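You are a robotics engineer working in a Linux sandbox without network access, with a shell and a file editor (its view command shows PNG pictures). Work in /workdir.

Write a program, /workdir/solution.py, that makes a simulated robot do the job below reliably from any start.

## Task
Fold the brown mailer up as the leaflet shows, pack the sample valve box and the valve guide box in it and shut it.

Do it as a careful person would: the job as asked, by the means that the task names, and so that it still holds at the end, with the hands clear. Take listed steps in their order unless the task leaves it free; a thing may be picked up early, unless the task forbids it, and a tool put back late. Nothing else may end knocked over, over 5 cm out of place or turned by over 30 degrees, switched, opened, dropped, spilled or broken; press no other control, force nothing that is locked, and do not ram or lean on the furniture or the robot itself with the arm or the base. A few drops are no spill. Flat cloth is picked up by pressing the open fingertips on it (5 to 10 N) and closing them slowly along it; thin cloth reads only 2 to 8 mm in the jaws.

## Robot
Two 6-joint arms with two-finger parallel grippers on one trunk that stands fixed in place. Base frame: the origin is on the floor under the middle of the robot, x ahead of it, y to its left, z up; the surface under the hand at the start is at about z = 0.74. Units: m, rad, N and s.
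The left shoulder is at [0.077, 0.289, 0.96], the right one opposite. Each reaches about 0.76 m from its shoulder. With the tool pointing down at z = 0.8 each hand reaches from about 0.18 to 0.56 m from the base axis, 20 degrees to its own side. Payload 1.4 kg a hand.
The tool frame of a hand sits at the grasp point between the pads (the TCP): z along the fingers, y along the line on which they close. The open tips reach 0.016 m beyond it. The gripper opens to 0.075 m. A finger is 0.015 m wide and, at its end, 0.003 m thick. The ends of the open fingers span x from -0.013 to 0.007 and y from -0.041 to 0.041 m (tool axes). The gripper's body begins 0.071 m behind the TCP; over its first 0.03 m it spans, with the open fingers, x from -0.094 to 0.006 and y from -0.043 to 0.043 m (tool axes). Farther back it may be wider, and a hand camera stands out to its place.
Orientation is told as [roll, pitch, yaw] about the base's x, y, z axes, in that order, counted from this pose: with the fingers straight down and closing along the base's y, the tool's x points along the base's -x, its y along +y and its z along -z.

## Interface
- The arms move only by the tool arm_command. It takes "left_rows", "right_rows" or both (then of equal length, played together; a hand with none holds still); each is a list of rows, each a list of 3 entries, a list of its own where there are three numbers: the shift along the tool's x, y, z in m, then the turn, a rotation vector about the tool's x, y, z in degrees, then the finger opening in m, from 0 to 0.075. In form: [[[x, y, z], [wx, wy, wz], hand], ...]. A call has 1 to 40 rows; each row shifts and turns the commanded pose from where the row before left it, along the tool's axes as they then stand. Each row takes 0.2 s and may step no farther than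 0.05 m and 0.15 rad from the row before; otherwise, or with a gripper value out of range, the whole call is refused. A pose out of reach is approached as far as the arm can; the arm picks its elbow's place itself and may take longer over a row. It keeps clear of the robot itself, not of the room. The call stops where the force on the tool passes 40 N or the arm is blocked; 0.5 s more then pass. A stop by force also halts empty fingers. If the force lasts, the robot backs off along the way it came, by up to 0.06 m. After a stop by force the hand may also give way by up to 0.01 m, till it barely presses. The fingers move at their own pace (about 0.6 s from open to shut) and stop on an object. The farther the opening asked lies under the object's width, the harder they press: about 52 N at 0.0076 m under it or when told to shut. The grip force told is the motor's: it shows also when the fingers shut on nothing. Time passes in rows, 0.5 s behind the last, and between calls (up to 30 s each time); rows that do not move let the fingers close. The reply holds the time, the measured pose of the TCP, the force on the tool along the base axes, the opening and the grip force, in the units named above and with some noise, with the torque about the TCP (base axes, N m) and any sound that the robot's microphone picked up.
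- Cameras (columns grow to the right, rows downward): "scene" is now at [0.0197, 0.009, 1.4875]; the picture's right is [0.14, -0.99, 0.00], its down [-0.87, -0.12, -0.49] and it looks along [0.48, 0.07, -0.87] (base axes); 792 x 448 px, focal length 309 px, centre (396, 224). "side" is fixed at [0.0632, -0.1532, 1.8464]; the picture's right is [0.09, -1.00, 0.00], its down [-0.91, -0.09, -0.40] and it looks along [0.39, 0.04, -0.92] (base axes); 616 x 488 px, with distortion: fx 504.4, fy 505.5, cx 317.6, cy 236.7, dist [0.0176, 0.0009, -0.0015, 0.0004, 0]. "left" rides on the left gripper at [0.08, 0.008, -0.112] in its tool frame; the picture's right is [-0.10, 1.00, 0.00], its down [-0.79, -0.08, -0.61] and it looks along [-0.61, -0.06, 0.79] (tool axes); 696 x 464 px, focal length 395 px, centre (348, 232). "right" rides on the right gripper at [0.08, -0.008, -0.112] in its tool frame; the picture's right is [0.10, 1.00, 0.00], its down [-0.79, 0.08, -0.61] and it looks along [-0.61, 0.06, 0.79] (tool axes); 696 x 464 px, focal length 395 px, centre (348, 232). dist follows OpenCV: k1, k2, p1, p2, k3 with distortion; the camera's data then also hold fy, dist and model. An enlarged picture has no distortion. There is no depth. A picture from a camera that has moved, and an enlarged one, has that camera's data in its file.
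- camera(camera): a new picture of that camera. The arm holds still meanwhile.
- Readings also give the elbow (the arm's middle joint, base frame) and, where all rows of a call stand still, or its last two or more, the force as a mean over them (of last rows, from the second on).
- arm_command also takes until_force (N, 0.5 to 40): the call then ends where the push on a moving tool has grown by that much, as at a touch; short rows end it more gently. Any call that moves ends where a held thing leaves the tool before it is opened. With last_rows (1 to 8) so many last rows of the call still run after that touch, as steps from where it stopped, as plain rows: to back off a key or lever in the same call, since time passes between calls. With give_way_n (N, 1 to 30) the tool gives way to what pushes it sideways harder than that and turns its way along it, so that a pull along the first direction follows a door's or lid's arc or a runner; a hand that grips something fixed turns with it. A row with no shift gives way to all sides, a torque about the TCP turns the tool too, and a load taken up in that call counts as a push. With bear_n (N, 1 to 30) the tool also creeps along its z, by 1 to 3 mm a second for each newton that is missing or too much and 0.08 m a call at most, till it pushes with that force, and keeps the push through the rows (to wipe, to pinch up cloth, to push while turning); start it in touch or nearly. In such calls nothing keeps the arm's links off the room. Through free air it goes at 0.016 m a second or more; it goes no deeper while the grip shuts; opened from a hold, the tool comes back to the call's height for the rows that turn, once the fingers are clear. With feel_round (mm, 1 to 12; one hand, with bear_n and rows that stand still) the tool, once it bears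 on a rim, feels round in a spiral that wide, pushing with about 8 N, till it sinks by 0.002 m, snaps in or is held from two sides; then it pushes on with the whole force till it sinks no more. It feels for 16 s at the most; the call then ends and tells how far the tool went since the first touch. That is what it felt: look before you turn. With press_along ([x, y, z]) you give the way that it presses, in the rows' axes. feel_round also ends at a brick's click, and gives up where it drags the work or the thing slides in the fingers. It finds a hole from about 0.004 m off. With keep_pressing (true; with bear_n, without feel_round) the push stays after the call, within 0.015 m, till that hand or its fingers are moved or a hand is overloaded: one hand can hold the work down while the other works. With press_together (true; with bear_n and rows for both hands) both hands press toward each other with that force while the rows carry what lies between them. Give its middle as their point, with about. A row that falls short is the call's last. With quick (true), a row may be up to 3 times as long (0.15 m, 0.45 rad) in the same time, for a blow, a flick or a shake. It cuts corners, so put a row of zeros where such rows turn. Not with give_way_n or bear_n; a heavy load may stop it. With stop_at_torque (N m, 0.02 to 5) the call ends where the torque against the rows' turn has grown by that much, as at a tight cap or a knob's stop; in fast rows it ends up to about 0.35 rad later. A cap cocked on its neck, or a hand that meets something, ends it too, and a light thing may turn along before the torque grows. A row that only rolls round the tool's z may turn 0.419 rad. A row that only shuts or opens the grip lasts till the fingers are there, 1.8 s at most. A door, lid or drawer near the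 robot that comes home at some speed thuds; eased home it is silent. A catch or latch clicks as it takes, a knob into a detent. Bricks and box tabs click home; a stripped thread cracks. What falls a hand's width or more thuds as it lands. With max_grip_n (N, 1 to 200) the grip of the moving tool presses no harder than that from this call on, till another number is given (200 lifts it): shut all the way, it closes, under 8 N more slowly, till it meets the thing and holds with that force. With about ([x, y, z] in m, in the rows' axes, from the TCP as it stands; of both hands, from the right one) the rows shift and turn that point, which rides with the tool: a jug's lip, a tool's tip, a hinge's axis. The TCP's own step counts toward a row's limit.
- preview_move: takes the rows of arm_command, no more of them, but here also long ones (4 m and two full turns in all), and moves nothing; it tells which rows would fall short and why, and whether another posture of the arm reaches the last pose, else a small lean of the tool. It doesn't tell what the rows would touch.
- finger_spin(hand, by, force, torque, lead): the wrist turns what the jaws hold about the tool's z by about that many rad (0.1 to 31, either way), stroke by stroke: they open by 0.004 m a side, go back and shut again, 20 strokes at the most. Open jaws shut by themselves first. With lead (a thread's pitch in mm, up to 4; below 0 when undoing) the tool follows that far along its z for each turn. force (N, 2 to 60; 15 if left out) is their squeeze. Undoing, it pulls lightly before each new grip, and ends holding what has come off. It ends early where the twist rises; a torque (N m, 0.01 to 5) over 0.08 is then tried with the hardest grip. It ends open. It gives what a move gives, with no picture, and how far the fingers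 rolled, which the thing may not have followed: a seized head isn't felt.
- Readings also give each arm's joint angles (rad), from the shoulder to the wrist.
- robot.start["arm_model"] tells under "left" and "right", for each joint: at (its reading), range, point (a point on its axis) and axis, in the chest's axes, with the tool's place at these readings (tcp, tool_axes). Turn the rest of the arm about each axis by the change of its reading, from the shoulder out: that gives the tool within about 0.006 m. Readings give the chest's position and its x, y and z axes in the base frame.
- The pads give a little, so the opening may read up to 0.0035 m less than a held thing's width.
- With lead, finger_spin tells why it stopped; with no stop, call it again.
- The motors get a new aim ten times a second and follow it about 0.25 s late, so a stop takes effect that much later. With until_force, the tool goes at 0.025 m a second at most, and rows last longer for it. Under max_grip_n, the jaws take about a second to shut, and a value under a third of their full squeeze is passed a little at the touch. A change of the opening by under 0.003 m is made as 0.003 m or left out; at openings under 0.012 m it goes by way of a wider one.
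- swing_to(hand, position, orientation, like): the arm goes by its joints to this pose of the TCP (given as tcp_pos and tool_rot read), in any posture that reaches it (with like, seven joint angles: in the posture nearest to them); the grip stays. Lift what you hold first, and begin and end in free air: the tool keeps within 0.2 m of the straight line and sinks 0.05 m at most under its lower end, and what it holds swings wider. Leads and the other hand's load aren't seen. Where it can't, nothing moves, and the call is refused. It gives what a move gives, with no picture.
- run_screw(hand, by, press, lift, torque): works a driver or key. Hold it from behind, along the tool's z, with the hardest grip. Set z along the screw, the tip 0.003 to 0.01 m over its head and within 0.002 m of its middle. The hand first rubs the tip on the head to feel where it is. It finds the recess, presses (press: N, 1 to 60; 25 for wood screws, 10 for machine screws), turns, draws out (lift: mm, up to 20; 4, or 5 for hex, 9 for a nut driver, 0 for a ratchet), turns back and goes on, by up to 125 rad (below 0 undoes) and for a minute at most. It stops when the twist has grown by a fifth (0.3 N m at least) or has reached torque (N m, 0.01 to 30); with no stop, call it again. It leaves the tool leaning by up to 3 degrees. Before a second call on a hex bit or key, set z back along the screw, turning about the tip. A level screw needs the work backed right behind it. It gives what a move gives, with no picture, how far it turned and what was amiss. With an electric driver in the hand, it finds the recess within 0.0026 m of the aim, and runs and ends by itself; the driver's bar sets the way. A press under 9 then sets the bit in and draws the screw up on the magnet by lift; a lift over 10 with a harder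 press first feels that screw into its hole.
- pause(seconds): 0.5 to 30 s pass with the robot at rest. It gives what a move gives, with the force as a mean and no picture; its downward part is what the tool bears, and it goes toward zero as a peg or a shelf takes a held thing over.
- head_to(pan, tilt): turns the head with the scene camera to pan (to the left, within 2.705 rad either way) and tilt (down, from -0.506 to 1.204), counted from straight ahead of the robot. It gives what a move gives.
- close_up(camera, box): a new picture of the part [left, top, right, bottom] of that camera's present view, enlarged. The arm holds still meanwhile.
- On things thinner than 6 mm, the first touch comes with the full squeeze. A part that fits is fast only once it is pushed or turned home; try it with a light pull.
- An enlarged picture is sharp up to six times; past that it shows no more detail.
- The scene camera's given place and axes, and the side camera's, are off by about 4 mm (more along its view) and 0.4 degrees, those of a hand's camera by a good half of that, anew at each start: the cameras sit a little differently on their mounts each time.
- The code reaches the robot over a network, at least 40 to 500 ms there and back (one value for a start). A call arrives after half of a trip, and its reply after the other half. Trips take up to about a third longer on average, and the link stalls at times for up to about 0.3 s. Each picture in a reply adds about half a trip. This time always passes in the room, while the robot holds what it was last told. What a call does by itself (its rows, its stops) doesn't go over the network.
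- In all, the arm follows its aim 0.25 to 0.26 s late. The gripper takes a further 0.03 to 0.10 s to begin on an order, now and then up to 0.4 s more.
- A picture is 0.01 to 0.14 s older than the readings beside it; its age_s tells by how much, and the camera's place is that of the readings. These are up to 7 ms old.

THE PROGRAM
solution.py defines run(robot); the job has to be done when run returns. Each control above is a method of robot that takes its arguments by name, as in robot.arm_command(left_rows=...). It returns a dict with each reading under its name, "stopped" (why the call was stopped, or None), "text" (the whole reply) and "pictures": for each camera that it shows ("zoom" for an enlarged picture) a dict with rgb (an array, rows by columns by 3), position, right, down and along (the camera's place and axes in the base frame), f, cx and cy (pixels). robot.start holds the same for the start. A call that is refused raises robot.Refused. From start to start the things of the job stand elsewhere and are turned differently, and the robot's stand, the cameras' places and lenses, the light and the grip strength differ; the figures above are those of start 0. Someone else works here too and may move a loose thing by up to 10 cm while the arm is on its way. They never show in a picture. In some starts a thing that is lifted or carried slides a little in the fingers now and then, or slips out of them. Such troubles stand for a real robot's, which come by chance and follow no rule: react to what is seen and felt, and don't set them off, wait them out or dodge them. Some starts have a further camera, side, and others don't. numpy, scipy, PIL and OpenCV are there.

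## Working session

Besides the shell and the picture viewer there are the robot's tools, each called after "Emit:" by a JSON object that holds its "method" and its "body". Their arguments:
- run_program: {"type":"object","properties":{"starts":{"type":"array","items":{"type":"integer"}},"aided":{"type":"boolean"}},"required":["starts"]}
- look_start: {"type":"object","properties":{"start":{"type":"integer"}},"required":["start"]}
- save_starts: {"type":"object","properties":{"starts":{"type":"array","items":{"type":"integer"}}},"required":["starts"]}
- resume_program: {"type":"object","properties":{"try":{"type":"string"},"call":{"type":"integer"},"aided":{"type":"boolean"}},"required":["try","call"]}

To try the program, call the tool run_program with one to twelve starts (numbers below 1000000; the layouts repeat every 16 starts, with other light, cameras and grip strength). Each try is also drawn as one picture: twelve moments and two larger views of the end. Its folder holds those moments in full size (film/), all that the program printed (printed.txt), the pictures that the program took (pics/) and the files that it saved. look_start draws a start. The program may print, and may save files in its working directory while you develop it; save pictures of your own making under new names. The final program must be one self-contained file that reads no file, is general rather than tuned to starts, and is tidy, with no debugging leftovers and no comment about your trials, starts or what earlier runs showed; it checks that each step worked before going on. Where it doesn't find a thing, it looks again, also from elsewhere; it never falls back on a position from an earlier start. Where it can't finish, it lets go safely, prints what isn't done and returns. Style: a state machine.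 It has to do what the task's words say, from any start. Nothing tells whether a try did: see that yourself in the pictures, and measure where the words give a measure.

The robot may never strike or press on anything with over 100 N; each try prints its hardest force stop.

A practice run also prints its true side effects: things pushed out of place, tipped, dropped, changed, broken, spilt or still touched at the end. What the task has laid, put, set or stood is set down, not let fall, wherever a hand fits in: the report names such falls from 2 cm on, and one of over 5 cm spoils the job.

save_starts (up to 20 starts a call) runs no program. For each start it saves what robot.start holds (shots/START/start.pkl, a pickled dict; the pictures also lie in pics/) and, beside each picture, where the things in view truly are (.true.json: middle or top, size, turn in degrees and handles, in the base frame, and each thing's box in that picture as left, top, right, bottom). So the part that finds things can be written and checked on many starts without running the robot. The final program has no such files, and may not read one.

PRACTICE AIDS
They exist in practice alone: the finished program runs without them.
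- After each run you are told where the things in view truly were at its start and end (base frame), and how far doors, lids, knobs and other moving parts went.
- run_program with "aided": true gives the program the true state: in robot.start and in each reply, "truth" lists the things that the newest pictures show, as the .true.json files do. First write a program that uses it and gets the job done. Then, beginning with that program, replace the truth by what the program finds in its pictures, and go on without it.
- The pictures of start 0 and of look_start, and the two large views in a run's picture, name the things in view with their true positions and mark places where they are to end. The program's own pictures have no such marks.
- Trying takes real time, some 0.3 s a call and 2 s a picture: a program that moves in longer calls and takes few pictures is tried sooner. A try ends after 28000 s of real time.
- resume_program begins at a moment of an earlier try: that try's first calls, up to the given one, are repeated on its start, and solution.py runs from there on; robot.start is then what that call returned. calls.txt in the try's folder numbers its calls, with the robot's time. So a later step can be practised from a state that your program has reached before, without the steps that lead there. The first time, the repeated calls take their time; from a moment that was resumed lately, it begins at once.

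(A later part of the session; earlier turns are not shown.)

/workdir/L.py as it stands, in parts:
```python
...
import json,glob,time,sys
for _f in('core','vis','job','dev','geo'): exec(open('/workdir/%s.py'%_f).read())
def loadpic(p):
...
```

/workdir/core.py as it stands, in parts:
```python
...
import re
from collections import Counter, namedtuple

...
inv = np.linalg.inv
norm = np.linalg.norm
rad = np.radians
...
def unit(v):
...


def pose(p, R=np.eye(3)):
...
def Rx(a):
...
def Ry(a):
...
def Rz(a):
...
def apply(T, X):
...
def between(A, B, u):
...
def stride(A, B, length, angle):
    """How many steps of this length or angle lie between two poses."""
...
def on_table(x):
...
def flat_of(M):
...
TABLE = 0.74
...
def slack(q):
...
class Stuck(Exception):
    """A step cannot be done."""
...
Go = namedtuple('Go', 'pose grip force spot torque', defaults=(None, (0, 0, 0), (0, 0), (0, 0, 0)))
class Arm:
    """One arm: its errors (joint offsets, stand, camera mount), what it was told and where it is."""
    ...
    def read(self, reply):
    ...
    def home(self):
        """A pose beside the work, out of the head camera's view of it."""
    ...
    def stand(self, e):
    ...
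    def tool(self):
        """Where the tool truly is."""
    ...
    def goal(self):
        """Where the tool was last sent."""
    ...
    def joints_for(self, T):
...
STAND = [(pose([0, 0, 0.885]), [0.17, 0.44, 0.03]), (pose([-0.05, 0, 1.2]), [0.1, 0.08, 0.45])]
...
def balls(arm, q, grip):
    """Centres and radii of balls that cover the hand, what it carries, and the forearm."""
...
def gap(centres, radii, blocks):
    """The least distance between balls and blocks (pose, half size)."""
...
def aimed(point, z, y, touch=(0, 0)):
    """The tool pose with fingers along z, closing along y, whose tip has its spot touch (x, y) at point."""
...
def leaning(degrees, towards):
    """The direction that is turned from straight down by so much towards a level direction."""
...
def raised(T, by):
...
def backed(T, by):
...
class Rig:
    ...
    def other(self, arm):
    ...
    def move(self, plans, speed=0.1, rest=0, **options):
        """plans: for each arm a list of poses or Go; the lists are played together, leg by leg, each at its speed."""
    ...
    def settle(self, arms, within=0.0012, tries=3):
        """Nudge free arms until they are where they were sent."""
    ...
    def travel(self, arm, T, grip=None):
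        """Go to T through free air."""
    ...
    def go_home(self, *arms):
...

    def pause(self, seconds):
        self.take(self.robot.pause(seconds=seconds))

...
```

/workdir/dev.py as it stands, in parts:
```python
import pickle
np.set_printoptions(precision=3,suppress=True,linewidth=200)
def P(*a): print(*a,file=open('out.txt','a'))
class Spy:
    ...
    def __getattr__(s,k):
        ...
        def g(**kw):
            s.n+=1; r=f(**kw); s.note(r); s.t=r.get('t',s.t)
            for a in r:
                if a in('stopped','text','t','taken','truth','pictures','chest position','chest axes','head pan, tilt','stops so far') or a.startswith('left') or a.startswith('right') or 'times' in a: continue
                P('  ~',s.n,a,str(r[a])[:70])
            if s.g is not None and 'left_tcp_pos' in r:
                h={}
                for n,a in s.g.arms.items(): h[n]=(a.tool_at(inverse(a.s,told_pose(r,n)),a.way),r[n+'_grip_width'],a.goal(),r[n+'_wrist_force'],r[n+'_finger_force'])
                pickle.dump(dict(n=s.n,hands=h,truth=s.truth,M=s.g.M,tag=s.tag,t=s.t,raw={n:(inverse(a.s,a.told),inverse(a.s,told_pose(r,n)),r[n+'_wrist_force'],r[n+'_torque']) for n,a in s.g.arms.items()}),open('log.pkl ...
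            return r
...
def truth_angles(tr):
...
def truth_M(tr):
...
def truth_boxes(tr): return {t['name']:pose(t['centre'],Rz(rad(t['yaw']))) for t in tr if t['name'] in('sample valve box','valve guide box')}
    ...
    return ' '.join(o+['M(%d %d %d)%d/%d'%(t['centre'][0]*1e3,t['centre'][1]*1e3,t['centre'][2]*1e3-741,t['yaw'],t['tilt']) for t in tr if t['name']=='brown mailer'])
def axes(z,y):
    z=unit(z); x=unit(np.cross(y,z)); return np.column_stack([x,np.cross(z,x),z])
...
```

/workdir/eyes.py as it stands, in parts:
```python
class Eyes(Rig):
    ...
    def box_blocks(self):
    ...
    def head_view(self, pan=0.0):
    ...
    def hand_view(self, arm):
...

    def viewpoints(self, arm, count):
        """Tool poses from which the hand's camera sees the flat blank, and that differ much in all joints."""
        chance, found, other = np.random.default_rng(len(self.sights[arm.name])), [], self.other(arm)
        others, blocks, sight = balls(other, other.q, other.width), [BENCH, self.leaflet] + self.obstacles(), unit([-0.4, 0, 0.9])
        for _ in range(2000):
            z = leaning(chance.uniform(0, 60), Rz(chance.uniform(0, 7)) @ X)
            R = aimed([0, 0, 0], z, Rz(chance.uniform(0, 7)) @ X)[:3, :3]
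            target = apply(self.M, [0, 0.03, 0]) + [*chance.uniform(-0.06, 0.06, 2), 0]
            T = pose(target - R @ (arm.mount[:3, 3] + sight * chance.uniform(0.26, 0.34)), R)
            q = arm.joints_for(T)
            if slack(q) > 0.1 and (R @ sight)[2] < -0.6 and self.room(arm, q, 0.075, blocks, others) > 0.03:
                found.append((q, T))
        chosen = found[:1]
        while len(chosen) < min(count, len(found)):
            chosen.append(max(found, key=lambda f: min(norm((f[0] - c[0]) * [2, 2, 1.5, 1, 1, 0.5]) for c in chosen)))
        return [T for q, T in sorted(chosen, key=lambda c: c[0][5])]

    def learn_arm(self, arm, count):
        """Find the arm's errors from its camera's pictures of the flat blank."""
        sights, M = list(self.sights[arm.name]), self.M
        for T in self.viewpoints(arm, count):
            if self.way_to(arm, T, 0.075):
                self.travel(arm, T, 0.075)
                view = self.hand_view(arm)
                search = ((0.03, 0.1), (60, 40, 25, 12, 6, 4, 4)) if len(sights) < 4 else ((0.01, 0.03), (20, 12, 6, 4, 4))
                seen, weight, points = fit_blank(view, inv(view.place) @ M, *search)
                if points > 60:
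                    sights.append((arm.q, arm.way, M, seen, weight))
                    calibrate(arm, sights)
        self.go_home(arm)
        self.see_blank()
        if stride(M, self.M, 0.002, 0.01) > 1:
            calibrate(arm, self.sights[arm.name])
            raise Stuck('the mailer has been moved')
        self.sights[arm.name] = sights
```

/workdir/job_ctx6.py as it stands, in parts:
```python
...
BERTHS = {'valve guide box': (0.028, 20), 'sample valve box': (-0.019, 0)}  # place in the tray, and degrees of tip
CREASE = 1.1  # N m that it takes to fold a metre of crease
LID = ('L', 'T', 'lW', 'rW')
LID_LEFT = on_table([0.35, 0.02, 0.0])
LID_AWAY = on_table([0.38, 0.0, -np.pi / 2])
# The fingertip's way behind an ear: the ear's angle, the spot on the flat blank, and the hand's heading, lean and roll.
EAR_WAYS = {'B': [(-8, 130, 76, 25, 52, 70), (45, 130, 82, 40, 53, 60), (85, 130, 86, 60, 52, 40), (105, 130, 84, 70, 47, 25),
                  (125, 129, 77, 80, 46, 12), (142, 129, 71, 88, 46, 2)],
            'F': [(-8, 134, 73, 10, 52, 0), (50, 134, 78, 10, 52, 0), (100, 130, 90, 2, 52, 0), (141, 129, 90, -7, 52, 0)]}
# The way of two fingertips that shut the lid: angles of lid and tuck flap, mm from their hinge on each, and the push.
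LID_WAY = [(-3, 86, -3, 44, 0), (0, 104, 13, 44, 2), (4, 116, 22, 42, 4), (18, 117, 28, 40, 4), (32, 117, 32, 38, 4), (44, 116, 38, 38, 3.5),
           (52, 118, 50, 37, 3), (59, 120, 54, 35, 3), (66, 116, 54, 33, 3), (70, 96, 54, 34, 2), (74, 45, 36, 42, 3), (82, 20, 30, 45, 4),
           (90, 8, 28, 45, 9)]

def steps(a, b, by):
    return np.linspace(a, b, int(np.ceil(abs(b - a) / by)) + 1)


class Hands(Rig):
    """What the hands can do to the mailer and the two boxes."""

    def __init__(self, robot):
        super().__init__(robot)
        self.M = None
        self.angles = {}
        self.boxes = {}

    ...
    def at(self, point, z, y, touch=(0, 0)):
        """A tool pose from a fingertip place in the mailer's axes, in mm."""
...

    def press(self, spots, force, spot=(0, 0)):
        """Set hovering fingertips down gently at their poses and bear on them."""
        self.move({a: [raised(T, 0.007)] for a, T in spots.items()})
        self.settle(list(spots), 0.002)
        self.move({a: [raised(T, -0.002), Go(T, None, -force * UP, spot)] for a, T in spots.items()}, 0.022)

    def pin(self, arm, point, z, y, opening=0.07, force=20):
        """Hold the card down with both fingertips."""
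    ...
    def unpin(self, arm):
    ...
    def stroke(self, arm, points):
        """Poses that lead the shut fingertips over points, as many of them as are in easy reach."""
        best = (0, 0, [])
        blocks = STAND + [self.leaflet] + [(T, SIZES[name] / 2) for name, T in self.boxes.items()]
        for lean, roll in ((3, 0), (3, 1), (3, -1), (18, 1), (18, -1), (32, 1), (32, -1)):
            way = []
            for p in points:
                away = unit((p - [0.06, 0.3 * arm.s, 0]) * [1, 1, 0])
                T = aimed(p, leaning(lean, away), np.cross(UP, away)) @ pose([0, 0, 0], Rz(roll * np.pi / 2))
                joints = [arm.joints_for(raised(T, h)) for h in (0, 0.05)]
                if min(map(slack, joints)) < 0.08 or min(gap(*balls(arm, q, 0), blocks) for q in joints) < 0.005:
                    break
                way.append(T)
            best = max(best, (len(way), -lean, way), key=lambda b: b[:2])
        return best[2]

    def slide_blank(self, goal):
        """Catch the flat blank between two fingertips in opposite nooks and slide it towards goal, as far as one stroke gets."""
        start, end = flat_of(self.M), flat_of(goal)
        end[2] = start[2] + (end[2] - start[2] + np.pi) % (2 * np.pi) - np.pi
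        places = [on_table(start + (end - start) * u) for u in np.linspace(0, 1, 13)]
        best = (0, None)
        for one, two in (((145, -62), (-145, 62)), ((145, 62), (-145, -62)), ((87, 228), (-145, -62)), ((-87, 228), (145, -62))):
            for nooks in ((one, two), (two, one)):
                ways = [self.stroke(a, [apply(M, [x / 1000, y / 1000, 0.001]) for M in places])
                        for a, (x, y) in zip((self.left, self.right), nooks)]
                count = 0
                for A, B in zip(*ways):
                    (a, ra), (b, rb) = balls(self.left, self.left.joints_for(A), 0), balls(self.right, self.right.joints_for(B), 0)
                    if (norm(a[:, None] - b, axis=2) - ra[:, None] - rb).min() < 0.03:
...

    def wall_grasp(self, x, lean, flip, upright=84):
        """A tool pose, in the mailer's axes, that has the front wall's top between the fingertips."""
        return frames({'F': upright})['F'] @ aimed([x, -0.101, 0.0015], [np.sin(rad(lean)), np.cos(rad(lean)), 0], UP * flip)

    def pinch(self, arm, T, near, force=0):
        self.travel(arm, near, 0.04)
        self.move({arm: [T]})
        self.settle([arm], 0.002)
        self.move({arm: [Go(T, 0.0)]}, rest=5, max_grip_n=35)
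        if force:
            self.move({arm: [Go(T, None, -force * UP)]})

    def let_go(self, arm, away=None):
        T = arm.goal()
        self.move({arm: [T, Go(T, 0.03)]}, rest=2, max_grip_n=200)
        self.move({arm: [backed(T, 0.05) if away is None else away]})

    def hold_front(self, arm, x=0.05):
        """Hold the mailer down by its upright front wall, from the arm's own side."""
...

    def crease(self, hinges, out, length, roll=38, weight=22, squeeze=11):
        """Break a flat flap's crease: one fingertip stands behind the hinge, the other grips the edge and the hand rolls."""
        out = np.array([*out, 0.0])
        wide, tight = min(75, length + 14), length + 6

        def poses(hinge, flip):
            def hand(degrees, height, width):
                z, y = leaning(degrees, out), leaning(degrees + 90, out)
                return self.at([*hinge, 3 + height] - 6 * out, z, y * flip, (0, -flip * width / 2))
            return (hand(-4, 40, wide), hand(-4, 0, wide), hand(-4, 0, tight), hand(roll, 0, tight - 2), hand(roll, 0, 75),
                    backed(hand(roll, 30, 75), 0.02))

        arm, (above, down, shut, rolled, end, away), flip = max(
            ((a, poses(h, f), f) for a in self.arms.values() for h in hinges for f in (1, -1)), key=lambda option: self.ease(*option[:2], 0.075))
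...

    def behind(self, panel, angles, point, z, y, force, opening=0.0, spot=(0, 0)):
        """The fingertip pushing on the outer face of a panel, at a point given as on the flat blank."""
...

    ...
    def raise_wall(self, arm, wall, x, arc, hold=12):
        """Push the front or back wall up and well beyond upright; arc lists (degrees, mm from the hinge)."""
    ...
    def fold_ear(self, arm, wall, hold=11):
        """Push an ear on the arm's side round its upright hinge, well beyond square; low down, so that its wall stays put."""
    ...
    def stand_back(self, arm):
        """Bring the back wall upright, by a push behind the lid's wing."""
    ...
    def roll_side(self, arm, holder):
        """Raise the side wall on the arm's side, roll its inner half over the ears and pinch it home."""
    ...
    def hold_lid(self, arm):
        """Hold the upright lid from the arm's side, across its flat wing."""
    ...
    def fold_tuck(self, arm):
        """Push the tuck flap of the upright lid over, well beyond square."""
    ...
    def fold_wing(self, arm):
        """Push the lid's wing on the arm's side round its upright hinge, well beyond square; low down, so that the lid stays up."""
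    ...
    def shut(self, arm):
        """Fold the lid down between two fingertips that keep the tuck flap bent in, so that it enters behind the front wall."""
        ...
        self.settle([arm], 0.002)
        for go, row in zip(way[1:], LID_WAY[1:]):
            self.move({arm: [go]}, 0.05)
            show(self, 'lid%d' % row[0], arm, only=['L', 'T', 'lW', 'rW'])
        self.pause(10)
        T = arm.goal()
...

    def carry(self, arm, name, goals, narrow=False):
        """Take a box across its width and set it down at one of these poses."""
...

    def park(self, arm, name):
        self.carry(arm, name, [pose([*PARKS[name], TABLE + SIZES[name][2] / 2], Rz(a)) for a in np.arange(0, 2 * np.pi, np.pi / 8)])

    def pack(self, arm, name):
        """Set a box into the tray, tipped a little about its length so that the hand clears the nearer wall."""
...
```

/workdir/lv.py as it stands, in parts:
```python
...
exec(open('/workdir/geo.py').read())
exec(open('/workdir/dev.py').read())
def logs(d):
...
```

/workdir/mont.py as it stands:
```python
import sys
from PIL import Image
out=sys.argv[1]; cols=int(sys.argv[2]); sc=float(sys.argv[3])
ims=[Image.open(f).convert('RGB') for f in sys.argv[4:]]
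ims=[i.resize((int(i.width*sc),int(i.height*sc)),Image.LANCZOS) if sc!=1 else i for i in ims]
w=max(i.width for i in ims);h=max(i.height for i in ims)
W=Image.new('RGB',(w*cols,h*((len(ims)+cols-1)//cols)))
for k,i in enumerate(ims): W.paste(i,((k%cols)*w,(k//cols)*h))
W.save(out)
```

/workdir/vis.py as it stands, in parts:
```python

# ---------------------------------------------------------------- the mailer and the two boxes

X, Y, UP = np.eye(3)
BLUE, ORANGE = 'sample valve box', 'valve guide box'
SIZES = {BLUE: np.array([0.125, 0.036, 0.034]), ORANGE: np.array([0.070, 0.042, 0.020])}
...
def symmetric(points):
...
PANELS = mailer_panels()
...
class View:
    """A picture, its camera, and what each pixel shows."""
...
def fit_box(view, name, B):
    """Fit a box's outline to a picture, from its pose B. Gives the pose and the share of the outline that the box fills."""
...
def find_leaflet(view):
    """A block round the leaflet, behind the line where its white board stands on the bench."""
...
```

```bash
cd /workdir; sed -i 's/search = ((0.03, 0.1), (60, 40, 25, 12, 6, 4, 4))/search = ((0.02, 0.07), (40, 28, 18, 10, 6, 4, 4))/' eyes.py
python3 - <<'E'
s=open('/workdir/job_ctx6.py').read()
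def cut(s,a,b,new=''):
    i=s.index(a); j=s.index(b,i) if b else len(s); return s[:i]+new+s[j:]
s=cut(s,'# ------','CREASE =','''

# ---------------------------------------------------------------- the hands' work

PARKS = {BLUE: (0.53, 0.44), ORANGE: (0.39, -0.47)}
BERTHS = {ORANGE: (0.028, 20), BLUE: (-0.019, 0)}  # place in the tray, and degrees of tip
''')
s=s.replace("LID_AWAY = on_table([0.38, 0.0, -np.pi / 2])\n","""LID_AWAY = on_table([0.38, 0.0, -np.pi / 2])
HUB = pose([0, 0.06, 0])
SPOTS = np.array([(x, y, 3) for x, y in symmetric([(195, 0), (125, 0), (115, -88), (115, 88), (105, 185)]) + [(0, -90), (0, 175), (0, 255)]]) / 1000
""")
s=cut(s,'LID_WAY =','def steps','''LID_WAY = [(-3, 86, -3, 44, 0), (0, 104, 13, 44, 2), (4, 116, 22, 42, 4), (18, 117, 28, 40, 4), (32, 117, 32, 38, 4), (44, 117, 34, 37, 4),
           (52, 118, 35, 36, 3.5), (59, 120, 36, 35, 3), (66, 116, 36, 33, 3), (67, 100, 34, 30, 2), (68, 60, 34, 32, 2), (74, 25, 30, 40, 3),
           (82, 15, 30, 45, 4), (90, 8, 28, 45, 9)]


''')
s=cut(s,'class Hands','    def at(','''class Hands(Eyes):
    """What the hands can do to the mailer and the two boxes."""

''')
s=cut(s,'    def pause','    def press')
s=s.replace("blocks = STAND + [self.leaflet] + [(T, SIZES[name] / 2) for name, T in self.boxes.items()]","blocks = STAND + [self.leaflet] + self.box_blocks()")
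s=s.replace("if min(map(slack, joints)) < 0.08 or min(","if p[0] < 0.265 or min(map(slack, joints)) < 0.08 or min(")
s=cut(s,'    def slide_blank','    def wall_grasp','''    def slide_blank(self, goal, weight=6):
        """Bear on the flat blank with both hands, far apart, and slide it towards goal, as far as one stroke gets."""
        places = [between(self.M @ HUB, goal @ HUB, u) @ inv(HUB) for u in np.linspace(0, 1, 13)]
        arms, best = (self.left, self.right), (0, None)
        strokes = [[(spot, self.stroke(arm, [apply(M, spot) for M in places])) for spot in SPOTS] for arm in arms]
        for (one, left), (two, right) in itertools.product(*strokes):
            span, count = min(norm(one - two), 0.32), 0
            for poses in zip(left, right) if span > 0.2 and min(len(left), len(right)) * span > best[0] else ():
                (a, ra), (b, rb) = (balls(arm, arm.joints_for(T), 0) for arm, T in zip(arms, poses))
                if (norm(a[:, None] - b, axis=2) - ra[:, None] - rb).min() < 0.03:
                    break
                count += 1
            if count > 1 and count * span > best[0]:
                best = (count * span, {self.left: left[:count], self.right: right[:count]})
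        if not best[0]:
            raise Stuck('the hands do not reach the flat mailer')
        ways = best[1]
        for arm, way in ways.items():
            self.travel(arm, raised(way[0], 0.04), 0.0)
        self.press({arm: way[0] for arm, way in ways.items()}, weight)
        self.move({arm: [Go(B, None, weight * (0.4 * unit((B - A)[:3, 3] + 1e-9) - UP)) for A, B in zip(way, way[1:])]
                   for arm, way in ways.items()}, 0.08, rest=1)
        self.move({arm: [way[-1], raised(way[-1], 0.05)] for arm, way in ways.items()})

''')
s=s.replace('''        self.move({arm: [Go(T, 0.0)]}, rest=5, max_grip_n=35)
''','''        arm.holding = True
        self.move({arm: [Go(T, 0.0)]}, rest=5, max_grip_n=35)
''')
s=s.replace('''        self.move({arm: [T, Go(T, 0.03)]}, rest=2, max_grip_n=200)
''','''        self.move({arm: [T, Go(T, 0.03)]}, rest=2, max_grip_n=200)
        arm.holding = False
''')
s=s.replace('''        start, end = flat_of(self.M), flat_of(goal)
        places = [on_table(start + (end - start) * u) for u in np.linspace(0, 1, 9)]
        options = []
''','''        places, options = [between(self.M, goal, u) for u in np.linspace(0, 1, 9)], []
''')
s=cut(s,'    def crease','    def behind','''    def crease(self, hinges, out, length, roll=38, weight=22):
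        """Break a flat flap's crease: one fingertip comes against its edge, the other stands behind the hinge, and the hand rolls."""
        out, wide = np.array([*out, 0.0]), length + 12

        def hand(hinge, flip, degrees, width, height=0, beyond=0):
            z, y = leaning(degrees, out), leaning(degrees + 90, out)
            return self.at([*hinge, 3 + height] + (beyond - 12) * out, z, y * flip, (0, -flip * width / 2))

        def poses(*where):
            return (hand(*where, -5, wide, 40, 8), hand(*where, -5, wide, 3.5, 8), hand(*where, -5, wide, 3.5, -6), hand(*where, -2, wide),
                    hand(*where, roll, wide - 3), hand(*where, roll, 75), backed(hand(*where, roll, 75, 30), 0.02))

        arm, way, flip = max(((a, poses(h, f), f) for a in self.arms.values() for h in hinges for f in (1, -1)),
                             key=lambda option: self.ease(*option[:2], 0.075))
        outward, outer, inner = self.M[:3, :3] @ out, (0, flip * wide / 2000), (0, -flip * wide / 2000)
        self.travel(arm, way[0], wide / 1000)
        self.press({arm: way[1]}, 1.5, outer)
        self.move({arm: [Go(way[2], None, -1.5 * (UP + outward), outer)]}, 0.03, rest=1)
        shift = pose(outward * (outward @ (arm.tool() - way[3])[:3, 3]))
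        down, rolled, end, away = (shift @ T for T in way[3:])
        self.move({arm: [Go(down, None, -3 * UP), Go(down, None, -weight * UP, inner)]}, 0.03)
        self.move({arm: [Go(down, (wide - 9) / 1000, -weight * UP, inner)]}, rest=4, max_grip_n=11)
        self.move({arm: [Go(rolled, None, -weight * UP, inner)]}, 0.09, rest=4)
        self.move({arm: [Go(end, 0.075, -weight * UP, inner)]}, rest=2, max_grip_n=200)
        self.move({arm: [end, away]})

''')
import re
s=re.sub(r"\n *show\(.*\)","",s)
s=s.replace("            pass\n","")
s=s.replace('''        for go, row in zip(way[1:], LID_WAY[1:]):
            self.move({arm: [go]}, 0.05)
''','''        for go in way[1:]:
            self.move({arm: [go]}, 0.05)
''')
s=cut(s,'    def carry','    def park','''    def grasp_for(self, arm, name, goals, narrow):
        """A grasp across a box's width, in the box's axes, and the one of these poses where it is easiest to set down."""
        B, size, best = self.boxes[name], SIZES[name], (np.inf, None)
        for pitch, tilt, flip in itertools.product((0, 15, -15, 30, -30, 45, -45), (0, 12, -12, 24, -24), (1, -1)):
            R = Rx(rad(tilt)) @ Ry(rad(pitch))
            grasp = aimed(UP * (size[2] / 2 - 0.014 + 0.012 * abs(np.sin(rad(tilt)))), R @ -UP, R @ Y * flip)
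            cost = abs(pitch) / 30 + abs(tilt) / 8
            ease = self.ease(arm, [B @ grasp, backed(B @ grasp, 0.06)], 0.075) if cost - 0.6 < best[0] else -1
            for G in goals if ease > 0.02 else ():
                way = [G @ grasp, backed(G @ grasp, 0.08)]
                spare = min(ease, self.ease(arm, way, 0.05), 0.6)
                if spare > 0.02 and cost - spare < best[0] and way[0][2, 0] < (0.1 if narrow else 0.6):
                    best = (cost - spare, grasp, G)
        if best[1] is None:
            raise Stuck('the %s is out of reach' % name)
        return best[1:]

    def take_box(self, arm, name, grasp):
        """Close the fingers on a box, after a last look from just above it. Gives the tool's pose."""
        B, size = self.boxes[name], SIZES[name]
        self.travel(arm, backed(B @ grasp, 0.06), 0.075)
        self.move({arm: [backed(B @ grasp, 0.028)]}, 0.06)
        seen, share = fit_box(self.hand_view(arm), name, B)
        if share < 0.25 or stride(B, seen, 0.015, 0.25) > 1:
            raise Stuck('the %s is no longer where it was seen' % name)
        T = seen @ grasp
        self.move({arm: [backed(T, 0.028), T]}, 0.05)
        self.settle([arm], 0.002)
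        if arm.tool()[2, 3] > T[2, 3] + 0.005:
            raise Stuck('a finger has come down on the %s' % name)
        self.move({arm: [Go(T, 0.0)]}, rest=7, max_grip_n=12)
        if abs(arm.width - size[1]) > 0.006:
            raise Stuck('the fingers have missed the %s' % name)
        del self.boxes[name]
        arm.cargo = np.array([[*apply(inv(grasp), X * x), norm(size[1:]) / 2, 0] for x in np.linspace(-0.42, 0.42, 5) * size[0]])
        return T

    def set_down(self, arm, T, check=True):
        """Lower the box in the fingers until it stands, and let go."""
        self.move({arm: [raised(T, 0.015)]}, 0.07)
        self.settle([arm], 0.0015)
        self.move({arm: [raised(T, -0.002)]}, 0.02)
        if check and arm.tool()[2, 3] > T[2, 3] + 0.008:
            raise Stuck('the box does not go down')
        arm.cargo = arm.cargo[:0]
        self.move({arm: [Go(raised(T, -0.001), max(arm.width, 0.034) + 0.009)]}, rest=3, max_grip_n=200)
        self.move({arm: [raised(T, 0.015), raised(backed(T, 0.07), 0.015)]}, [0.04, 0.1])

    def carry(self, arm, name, goals, narrow=False):
        """Bring a box to one of these poses; if that goes wrong, put it back."""
        self.see_box(name)
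        grasp, G = self.grasp_for(arm, name, goals, narrow)
        origin, T, over = self.take_box(arm, name, grasp), G @ grasp, G @ pose([0, 0, 0.092]) @ grasp
        beside = pose(self.M[:3, 0] * -arm.s * 0.23) @ over
        way = [raised(beside, -0.045), beside, over] if narrow else [raised(T, 0.04)]
        try:
            self.move({arm: [raised(origin, 0.04)]})
            self.travel(arm, way[0])
            self.move({arm: way}, 0.09)
            self.set_down(arm, T)
        except (Stuck, self.robot.Refused):
            if len(arm.cargo) and arm.width > 0.015:
                self.move({arm: [raised(arm.goal(), max(0, way[-1][2, 3] - arm.goal()[2, 3]))]})
                self.travel(arm, raised(origin, 0.04))
                self.set_down(arm, origin, False)
            raise
        self.boxes[name] = raised(on_table(flat_of(G)), SIZES[name][2] / 2)

''')
s=cut(s,'\n    def viewpoints',None,'''
    def withdraw(self):
        """After a step that broke off: stop pushing, open the fingers and draw the hands back, a holding one last."""
        for arm in sorted(self.arms.values(), key=lambda a: a.holding):
            T, arm.cargo, arm.holding = arm.tool(), arm.cargo[:0], False
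            ways = [away for away in (raised(backed(T, 0.06), 0.02), raised(T, 0.07), backed(T, 0.07)) if self.ease(arm, [away]) > -0.1]
            if ways and stride(T, arm.home(), 0.05, 0.2) > 1:
                self.move({arm: [T, Go(T, min(0.075, max(0.02, arm.width + 0.012)))]}, rest=2, max_grip_n=200)
                self.move({arm: ways[:1]}, 0.06)
''')
open('/workdir/job.py','w').write(s)
E
cat > machine.py <<'E'


# ---------------------------------------------------------------- the state machine

# A state: its task in words, the test that it is done, what it does, the hinge angles that may then be seen, and how often to try.
State = namedtuple('State', 'task done act choices tries', defaults=((), 3))


def rivals(name, *angles):
    return [{name: angle} for angle in angles]


class Job(Hands):
    """The job as a row of states. The machine is always in the first state whose result it has not seen."""

    def __init__(self, robot):
        super().__init__(robot)
        self.surveyed, self.packed, self.tries = False, set(), Counter()

    def states(self):
        left, right, up = self.left, self.right, lambda name, least: self.angles[name] > least
        front, back = rivals('F', 0, 15, 45, 70, 88), rivals('B', 0, 30, 65, 85)
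        states = [State('find the mailer and the two boxes', lambda: self.surveyed, self.survey)]

        def for_each(arms, task, done, act, choices=lambda key: (), tries=3):
            states.extend(State(task % arm.name, partial(done, arm.name[0]), partial(act, arm), choices(arm.name[0]), tries) for arm in arms)

        def lessons(task, least, count):
            states.extend(State(task % arm.name, lambda arm=arm: len(self.sights[arm.name]) >= least, partial(self.learn_arm, arm, count))
                          for arm in (left, right))

        lessons('get to know the %s arm', 3, 4)
        states += [State('put the %s aside' % name, partial(self.is_aside, name), partial(self.park, arm, name), tries=5)
                   for arm, name in ((left, BLUE), (right, ORANGE))]
        states += [State('bring the mailer within reach', self.is_placed, self.place, tries=12)]
        lessons('get to know the %s arm well', 9, 8)
        states += [State('crease the front wall', lambda: up('F', 6), self.crease_front, [front]),
                   State('raise the front wall', lambda: up('F', 55), self.raise_front, [front]),
                   State('lift the edge of the tuck flap', lambda: up('T', 6) or up('B', 55), self.crease_tuck, [rivals('T', 0, 18)]),
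                   State('raise the back wall', lambda: up('B', 55), self.raise_back, [back])]
        for_each((right, left), 'fold in the %s ears', lambda k: up(k + 'FE', 65) and up(k + 'BE', 65), self.fold_ears,
                 lambda k: [rivals(k + ear, -8, 40, 85) for ear in ('FE', 'BE')])
        for_each((right, left), 'roll the %s side wall home', lambda k: up(k + 'O', 80) and up(k + 'T', 75), self.fold_side,
                 lambda k: [[{k + 'O': o, k + 'T': t, k + 'I': i} for o, t, i in ((0, 0, 0), (50, 0, 0), (51, 44, 65), (90, 90, 90))]])
        states += [State('pack the %s' % name, lambda name=name: name in self.packed, partial(self.load, arm, name), tries=5)
                   for arm, name in ((right, ORANGE), (left, BLUE))]
        states += [State('fold the tuck flap', lambda: up('T', 55) or up('L', 30), self.bend_tuck, [rivals('T', 18, 45, 75)])]
        for_each((right, left), 'fold the %s wing of the lid', lambda k: up(k + 'W', 78), self.bend_wing, lambda k: [rivals(k + 'W', 0, 50, 95)])
        return states + [State('shut the lid', lambda: up('L', 84), partial(self.shut, left),
                               [[{'L': 0, 'T': 75}, {'L': 53, 'T': 75}, {'L': 70, 'T': 95}, {'L': 90, 'T': 90}]])]

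    def survey(self):
        self.go_home(*sorted(self.arms.values(), key=lambda arm: -abs(arm.goal()[1, 3])))
        self.leaflet = find_leaflet(self.head_view()) or self.leaflet
        self.see_blank()
        for name in SIZES:
            self.see_box(name)
        self.surveyed = True

    def is_flat(self):
        return not any(self.angles.values())

    def is_aside(self, name):
        return not self.is_flat() or name in self.boxes and norm(self.boxes[name][:2, 3] - PARKS[name]) < 0.06

    def workplace(self):
        return LID_AWAY if self.angles['B'] > 55 else LID_LEFT

    def is_placed(self):
        leeway = 1 if self.is_flat() else 1.6
        return stride(self.M, self.workplace(), 0.018, 0.08) < leeway or self.angles['L'] > 30

    def place(self):
        (self.turn_tray if self.angles['F'] > 55 else self.slide_blank)(self.workplace())

    def crease_front(self):
        self.crease([(35, -56.5), (-35, -56.5)], (0, -1), 63)
        self.angles['F'] = 15

    def crease_tuck(self):
        self.crease([(0, 229.1), (30, 229.1), (-30, 229.1)], (0, 1), 56)
        self.angles['T'] = 18

    def raise_front(self):
        self.pin(self.left, (0, 12, 3), leaning(45, -Y), X)
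        self.raise_wall(self.right, 'F', 35, [(0, 48), (160, 46)])
        self.go_home(self.right)
        self.unpin(self.left)

    def raise_back(self):
        self.pin(self.right, (186, 0, 3), leaning(40, Y), X, 0.03)
        self.raise_wall(self.left, 'B', 45, [(0, 208), (80, 205), (100, 55), (160, 50)])
        self.go_home(self.left)
        self.unpin(self.right)

    def fold_ears(self, arm):
        holder = self.other(arm)
        self.hold_front(holder)
        for wall in 'BF':
            if self.angles[arm.name[0] + wall + 'E'] <= 65:
                self.fold_ear(arm, wall)
        self.go_home(arm)
        self.let_go(holder)

    def fold_side(self, arm):
        holder = self.other(arm)
        self.hold_front(holder, 0.03)
        if self.angles['B'] < 85:
            self.stand_back(arm)
        self.roll_side(arm, holder)
        self.go_home(arm)
        self.let_go(holder)

    def load(self, arm, name):
        self.pack(arm, name)
        self.go_home()
        self.see_mailer([])
        self.see_box(name)
        if all(abs(apply(inv(self.M), self.boxes[name][:3, 3])[:2]) < [0.093, 0.06] - SIZES[name][:2] / 2):
            self.packed.add(name)
            del self.boxes[name]

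    def bend_tuck(self):
        self.hold_lid(self.left)
        self.fold_tuck(self.right)
        if self.angles['rW'] <= 78:
            self.fold_wing(self.right)
        self.go_home(self.right)
        self.let_go(self.left, backed(self.left.goal(), 0.09))

    def bend_wing(self, arm):
        holder = self.other(arm)
        self.hold_front(holder, 0.01)
        self.fold_wing(arm)
        self.go_home(arm)
        self.let_go(holder)

    def look(self, choices):
        """Bring the hands out of the way and see how things stand."""
        self.go_home()
        if self.is_flat():
            self.see_blank()
        else:
            self.see_mailer(list(choices) + [[{name: angle}] for name, angle in self.angles.items() if angle])

    def attempt(self, action):
        """Do something; where it breaks off, say why. Tells whether it ran through."""
        try:
            action()
        except (Stuck, self.robot.Refused) as trouble:
            print('  broke off:', trouble)
            return False
        return True

    def step(self, state):
        print(state.task)
        if not self.attempt(state.act):
            self.attempt(self.withdraw)
        return not self.surveyed or any(self.attempt(partial(self.look, state.choices)) for _ in range(2))

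    def run(self):
        states = self.states()
        while state := next((s for s in states if not s.done()), None):
            self.tries[state.task] += 1
            if self.tries[state.task] > state.tries or not self.step(state):
                print('Not done:', '; '.join(s.task for s in states[states.index(state):]))
                return
        print('The mailer is folded, packed and shut.')


def run(robot):
    Job(robot).run()
E
sed -i 's/^from collections import Counter, namedtuple/from collections import Counter, namedtuple\nfrom functools import partial/' core.py
cat > mk.sh <<'E'
cd /workdir; cat core.py vis.py eyes.py job.py machine.py > final.py; cat final.py dev.py ${1:-exp.py} tail.py > solution.py; python3 -c "import ast;ast.parse(open('solution.py').read())"
E
cp dev.py dev_old.py
python3 - <<'E'
s=open('/workdir/dev.py').read()
s=s[:s.index('def axes(')]
s=s.replace("import pickle\n","\n\nimport pickle,sys,time\n")
s=s.replace("            s.n+=1; r=f(**kw);","            s.n+=1; s.tag=where(); r=f(**kw);")
s=s.replace("                P('  ~',s.n,a,str(r[a])[:70])","                if a=='heard' and str(r[a]).count('click')==0 and 'thud' not in str(r[a]) and 'crack' not in str(r[a]): continue\n                P('  ~',s.n,s.tag,a[:40],str(r[a])[:60])")
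s=s.replace("M=s.g.M,tag","M=s.g.M,boxes=dict(s.g.boxes),tag")
s+='''def where():
    f=sys._getframe(2); o=[]
    while f:
        n=f.f_code.co_name
        if n in vars(Hands) or n in('travel','see_box','see_blank','see_mailer','learn_arm'): o.append(n)
        f=f.f_back
    return '<'.join(o[:3])
def save(g,tag):
    r=g.robot; d={k:v for k,v in g.__dict__.items() if k not in('arms','left','right','robot','reply','wide')}; d['pan']=None
    pickle.dump((r.n,r.known,d,{n:a.__dict__ for n,a in g.arms.items()}),open('st_%s.pkl'%tag,'wb'))
def load(robot,run,tag):
    n,known,d,arms=pickle.load(open('/workdir/runs/%s/st_%s.pkl'%(run,tag),'rb')); g=Dev.__new__(Dev); g.__dict__.update(d); g.robot=Spy(robot,n,known); g.arms={}; g.reply=robot.start
    for k,v in arms.items(): a=Arm.__new__(Arm); a.__dict__.update(v); g.arms[k]=a
    g.left,g.right=g.arms['left'],g.arms['right']; g.robot.g=g; g.tries=Counter(); return g
def fresh(robot):
    g=Dev(Spy(robot)); g.robot.g=g; return g
CHEAT=False
def fmt(a): return ' '.join('%s=%.0f'%kv for kv in a.items() if abs(kv[1])>1.5)
def dM(A,B): return '(%.0f %.0f %.1f)'%tuple(flat_of(inv(A)@B)*[1e3,1e3,57.3])
class Dev(Job):
    shift=np.eye(4)
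    def enlarged(g,points):
        v=Job.enlarged(g,points); g.zoomed=g.robot.n; return v
    def see_blank(g):
        Job.see_blank(g); T=truth_M(g.robot.truth)
        if T is not None: g.shift=g.M@inv(T)
    def see_mailer(g,choices):
        T=truth_M(g.robot.truth); prior=(g.M,dict(g.angles))
        try: Job.see_mailer(g,choices)
        except Stuck:
            if not CHEAT: raise
            P('   vision stuck')
        if T is None: return
        T=g.shift@truth_M(g.robot.truth); ta=truth_angles(g.robot.truth)
        pickle.dump(dict(n=g.zoomed,prior=prior,choices=choices,M=T,angles=ta,mounting=g.mounting,boxes={k:g.shift@v for k,v in truth_boxes(g.robot.truth).items()}),open('looks.pkl','ab'))
        off={k:g.angles[k]-v for k,v in ta.items() if k in g.angles and abs(g.angles[k]-v)>5}
        P('   vis',dM(T,g.M),fmt(off))
        if CHEAT: g.M=T; g.angles={k:(lambda v:v*(abs(v)>1.5))(ta.get(k,0)) for k in PANELS}
    def see_box(g,name):
        Job.see_box(g,name); T=truth_boxes(g.robot.truth).get(name)
        if T is not None: P('   box',name[:6],dM(g.shift@T,g.boxes[name]),'at',T[:3,3]) if stride(pose((g.shift@T)[:3,3]),pose(g.boxes[name][:3,3]),0.005,1)>1 else 0
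    def attempt(g,action):
        try: action()
        except (Stuck,g.robot.Refused) as e:
            import traceback; P('  BROKE',g.robot.n,str(e)[:130],'<'.join(f.name for f in traceback.extract_tb(e.__traceback__)[1:5])); return False
        return True
    def step(g,state):
        n=g.robot.n; save(g,n); before=truth_angles(g.robot.truth)
        if state.task==getattr(g,'until',None): raise SystemExit
        ok=Job.step(g,state); now=truth_angles(g.robot.truth) or g.angles; before=before or getattr(g,'seen',{}); g.seen=dict(now)
        P('%d %s: %s %s t%d'%(n,state.task[:28],' '.join('%s=%.0f'%(k,v) for k,v in now.items() if abs(v-before.get(k,0))>2.5),'(%.0f %.0f %.0f)'%tuple(flat_of(g.M)*[1e3,1e3,57.3]) if g.M is not None else '',g.robot.t)); return ok
'''
open('/workdir/dev.py','w').write(s)
E
cat > tail.py <<'E'
_run=run
def run(robot):
    import traceback
    try: _run(robot)
    except SystemExit: P('until')
    except Exception as e: P('EXC',type(e).__name__,str(e)[:200],[(f.name,f.lineno) for f in traceback.extract_tb(e.__traceback__)][1:7])
E
cat > exp.py <<'E'
CHEAT=True
def print(*a): P(*a) if a[0][0].isupper() else 0
def run(robot): fresh(robot).run()
E
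sh mk.sh; sed -i "s/for _f in('core','vis','job','dev','geo')/for _f in('final','dev','geo')/" L.py
cat > /tmp/q.py <<'E'
exec(open('/workdir/L.py').read())
# offline check of grasp planning and slide planning on saved starts
class Rb:
    Refused=Exception
for n in range(16):
    r=Rb(); r.start=pickle.load(open('/workdir/shots/%d/start.pkl'%n,'rb')); t=json.load(open('/workdir/shots/%d/pics/000_scene.true.json'%n)); t=t if isinstance(t,list) else t['things']
    for c in ('side','left','right'):
        try: t2=json.load(open('/workdir/shots/%d/pics/000_%s.true.json'%(n,c))); t+=t2 if isinstance(t2,list) else t2['things']
        except: pass
    g=Job(r); g.M=truth_M(t); g.boxes=truth_boxes(t)
    for x in t:
        if 'leaflet' in x['name']: g.leaflet=(pose(x['centre'],Rz(rad(x['yaw']))),[0.23,0.1,0.135])
    o='%d M%s '%(n,(flat_of(g.M)*[1e3,1e3,57.3]).round())
    for arm,name in((g.left,BLUE),(g.right,ORANGE)):
        if name not in g.boxes: o+='none '; continue
        o+=str((flat_of(g.boxes[name])*[1e3,1e3,57.3]).round())
        try:
            gr,G=g.grasp_for(arm,name,[pose([*PARKS[name], TABLE + SIZES[name][2] / 2], Rz(a)) for a in np.arange(0, 2 * np.pi, np.pi / 8)],False); o+=' z%s '%gr[:3,2].round(1)
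        except Stuck as e: o+=' STUCK '
    g.boxes={k:pose([*PARKS[k],TABLE+0.01]) for k in PARKS}
    g.travel=g.press=lambda *a,**k:0
    for k in range(5):
        if g.is_placed(): break
        rec=[]; g.move=lambda p,*a,**k:rec.append(p)
        t0=time.time()
        try: g.slide_blank(LID_LEFT)
        except Stuck: o+=' SLIDE-STUCK'; break
        c=len(rec[0][g.left]); g.M=between(g.M@HUB,LID_LEFT@HUB,c/12)@inv(HUB); o+=' s%d(%.1fs)'%(c,time.time()-t0)
    print(o)
E
python3 /tmp/q.py
```

```text
0 M[468. -64. -82.] [404. 295. 165.] z[ 0.  0. -1.] [ 571. -332.  -49.] STUCK  s10(0.4s) s12(0.6s)
1 M[476.  66. -39.] [257. 328.  30.] z[-0.3  0.  -1. ] [ 419. -259.  136.] z[ 0.  0. -1.]  s12(0.5s)
2 M[381.  63. -63.] [395. 394. 124.] z[ 0.  0. -1.] [ 493. -234.  101.] z[-0.3  0.  -1. ]  s12(0.6s)
3 M[282.  46. -86.] [536. 305. 127.] z[ 0.  0. -1.] [ 460. -167.  -13.] z[ 0.3  0.  -1. ]  s12(0.5s)
4 M[426. -85. -56.] [669. 147. 160.] z[-0.7  0.  -0.7] [ 477. -324.  -16.] z[ 0.5  0.  -0.9]  s12(0.5s)
5 M[410. -50. -72.] [256.  89.  73.] z[ 0.  0. -1.] [ 455. -380.   31.] z[ 0.5  0.  -0.9]  s12(0.5s)
6 M[441. 103. -87.] [ 578.  282. -176.] z[-0.3  0.  -1. ] [ 533. -206.   33.] z[ 0.7 -0.1 -0.7]  s12(0.6s)
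7 M[390. 144. -69.] [ 395.  434. -119.] z[ 0.  0. -1.] [ 361. -266.   99.] z[ 0.  0. -1.]  s12(0.6s)
8 M[345. 128. 149.] [ 356.  435. -161.] z[ 0.  0. -1.] [ 296. -176.  -48.] z[ 0.  0. -1.]  s7(0.3s) s12(0.5s)
9 M[433.  45. -58.] [431. 348. 109.] z[ 0.  0. -1.] [ 335. -307.  174.] z[ 0.  0. -1.]  s12(0.5s)
10 M[ 293. -166.  -81.] [432. 115. 147.] z[ 0.  0. -1.] [ 346. -527.   93.] z[ 0.  0. -1.]  s12(0.4s)
11 M[387.  43. -86.] [586. 235.  29.] z[ 0.3  0.  -1. ] [ 466. -313.   67.] z[ 0.5  0.  -0.9]  s12(0.5s)
12 M[342.  71. -81.] [601. 302. 163.] z[-0.3  0.  -1. ] [ 408. -299. -175.] z[ 0.  0. -1.]  s12(0.5s)
13 M[356. -43. -91.] [ 353.  221. -167.] z[ 0.  0. -1.] [ 416. -375.  103.] z[ 0.  0. -1.]  s12(0.5s)
14 M[502. -74.  41.] [ 352.  293. -154.] z[ 0.  0. -1.] [ 436. -313. -121.] z[ 0.  0. -1.]  s12(0.5s)
15 M[402. -87.  -9.] [408. 255. -16.] z[ 0.  0. -1.] [ 482. -282.  -44.] z[ 0.5  0.  -0.9]  s12(0.5s)
```

```bash
cd /workdir; cat > /tmp/q.py <<'E'
exec(open('/workdir/L.py').read())
class Rb:
    Refused=Exception
n=0
r=Rb(); r.start=pickle.load(open('/workdir/shots/%d/start.pkl'%n,'rb')); t=json.load(open('/workdir/shots/%d/pics/000_scene.true.json'%n)); t=t if isinstance(t,list) else t['things']
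print([x for x in t if 'leaflet' in x['name']])
g=Job(r); g.M=truth_M(t); B=truth_boxes(t)[ORANGE]; arm=g.right
lf=find_leaflet(View(r.start['pictures']['scene'])); print(flat_of(lf[0]),lf[1])
for pitch,tilt,flip in itertools.product((0,15,-15,30,-30,45,-45),(0,12,-12),(1,-1)):
    R=Rx(rad(tilt))@Ry(rad(pitch)); gr=aimed(UP*-0.004,R@-UP,R@Y*flip); o=[]
    for T in(B@gr,backed(B@gr,0.06)):
        q=arm.joints_for(T); o.append(round(slack(q),2))
        if q is not None: o.append(round(gap(*balls(arm,q,0.075),[lf]),3))
    if o[0]>0: print(pitch,tilt,flip,o)
E
python3 /tmp/q.py; python3 mont.py /tmp/a.png 2 1.0 start0/pics/000_scene.png start0/pics/000_side.png
```

```text
[]
[0.826 0.314 0.702] [0.1, np.float64(0.3267393870291706), 0.135]
0 12 1 [np.float64(0.59), np.float64(0.443), np.float64(0.46), np.float64(0.456)]
-15 0 1 [np.float64(0.7), np.float64(0.424), np.float64(0.57), np.float64(0.423)]
-15 12 1 [np.float64(1.02), np.float64(0.443), np.float64(0.92), np.float64(0.455)]
-30 0 1 [np.float64(1.08), np.float64(0.422), np.float64(0.97), np.float64(0.42)]
-30 12 1 [np.float64(1.25), np.float64(0.442), np.float64(1.22), np.float64(0.454)]
-30 -12 1 [np.float64(0.74), np.float64(0.38), np.float64(0.6), np.float64(0.368)]
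-45 0 1 [np.float64(0.92), np.float64(0.423), np.float64(0.88), np.float64(0.42)]
-45 12 1 [np.float64(1.05), np.float64(0.442), np.float64(1.01), np.float64(0.451)]
-45 -12 1 [np.float64(0.8), np.float64(0.385), np.float64(0.77), np.float64(0.373)]
```

View /tmp/a.png

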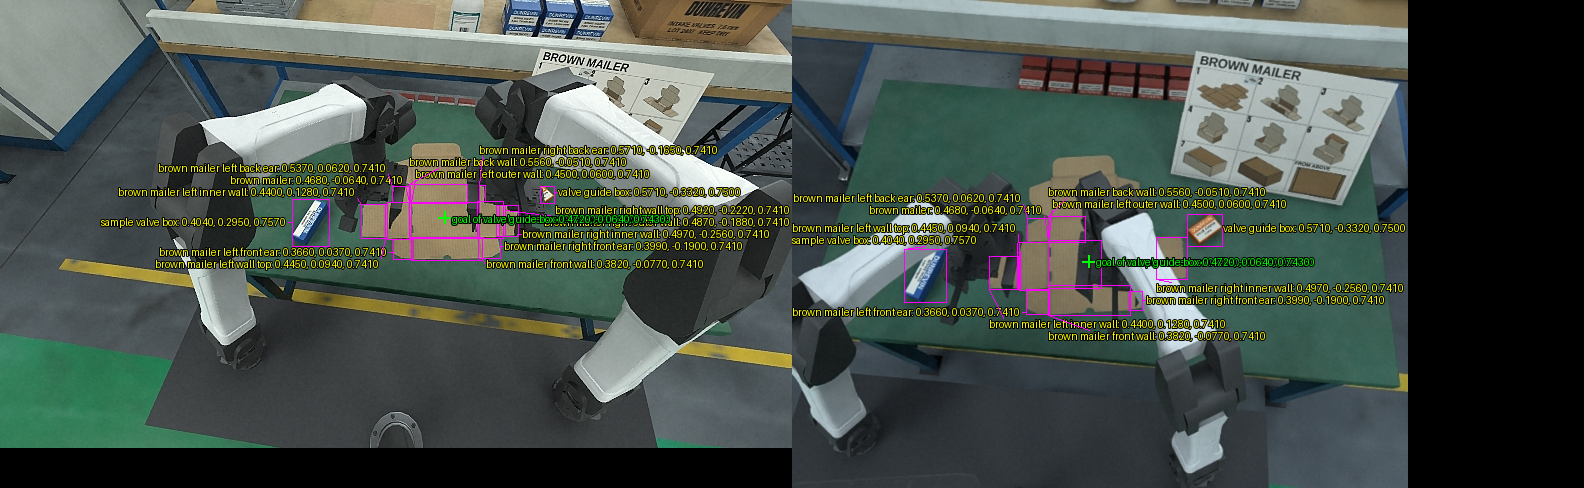

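```bash
cd /workdir; python3 - <<'E'
s=open('dev.py').read()
s+='''    def survey(g):
        Job.survey(g); t=[t for t in g.robot.truth if 'leaflet' in t['name']]
        P('   leaflet',flat_of(g.leaflet[0]),'%.2f'%g.leaflet[1][1],[(x['centre'][:2],x['yaw']) for x in t])
'''
open('dev.py','w').write(s)
E
sh mk.sh
```

```text
(no output)
```

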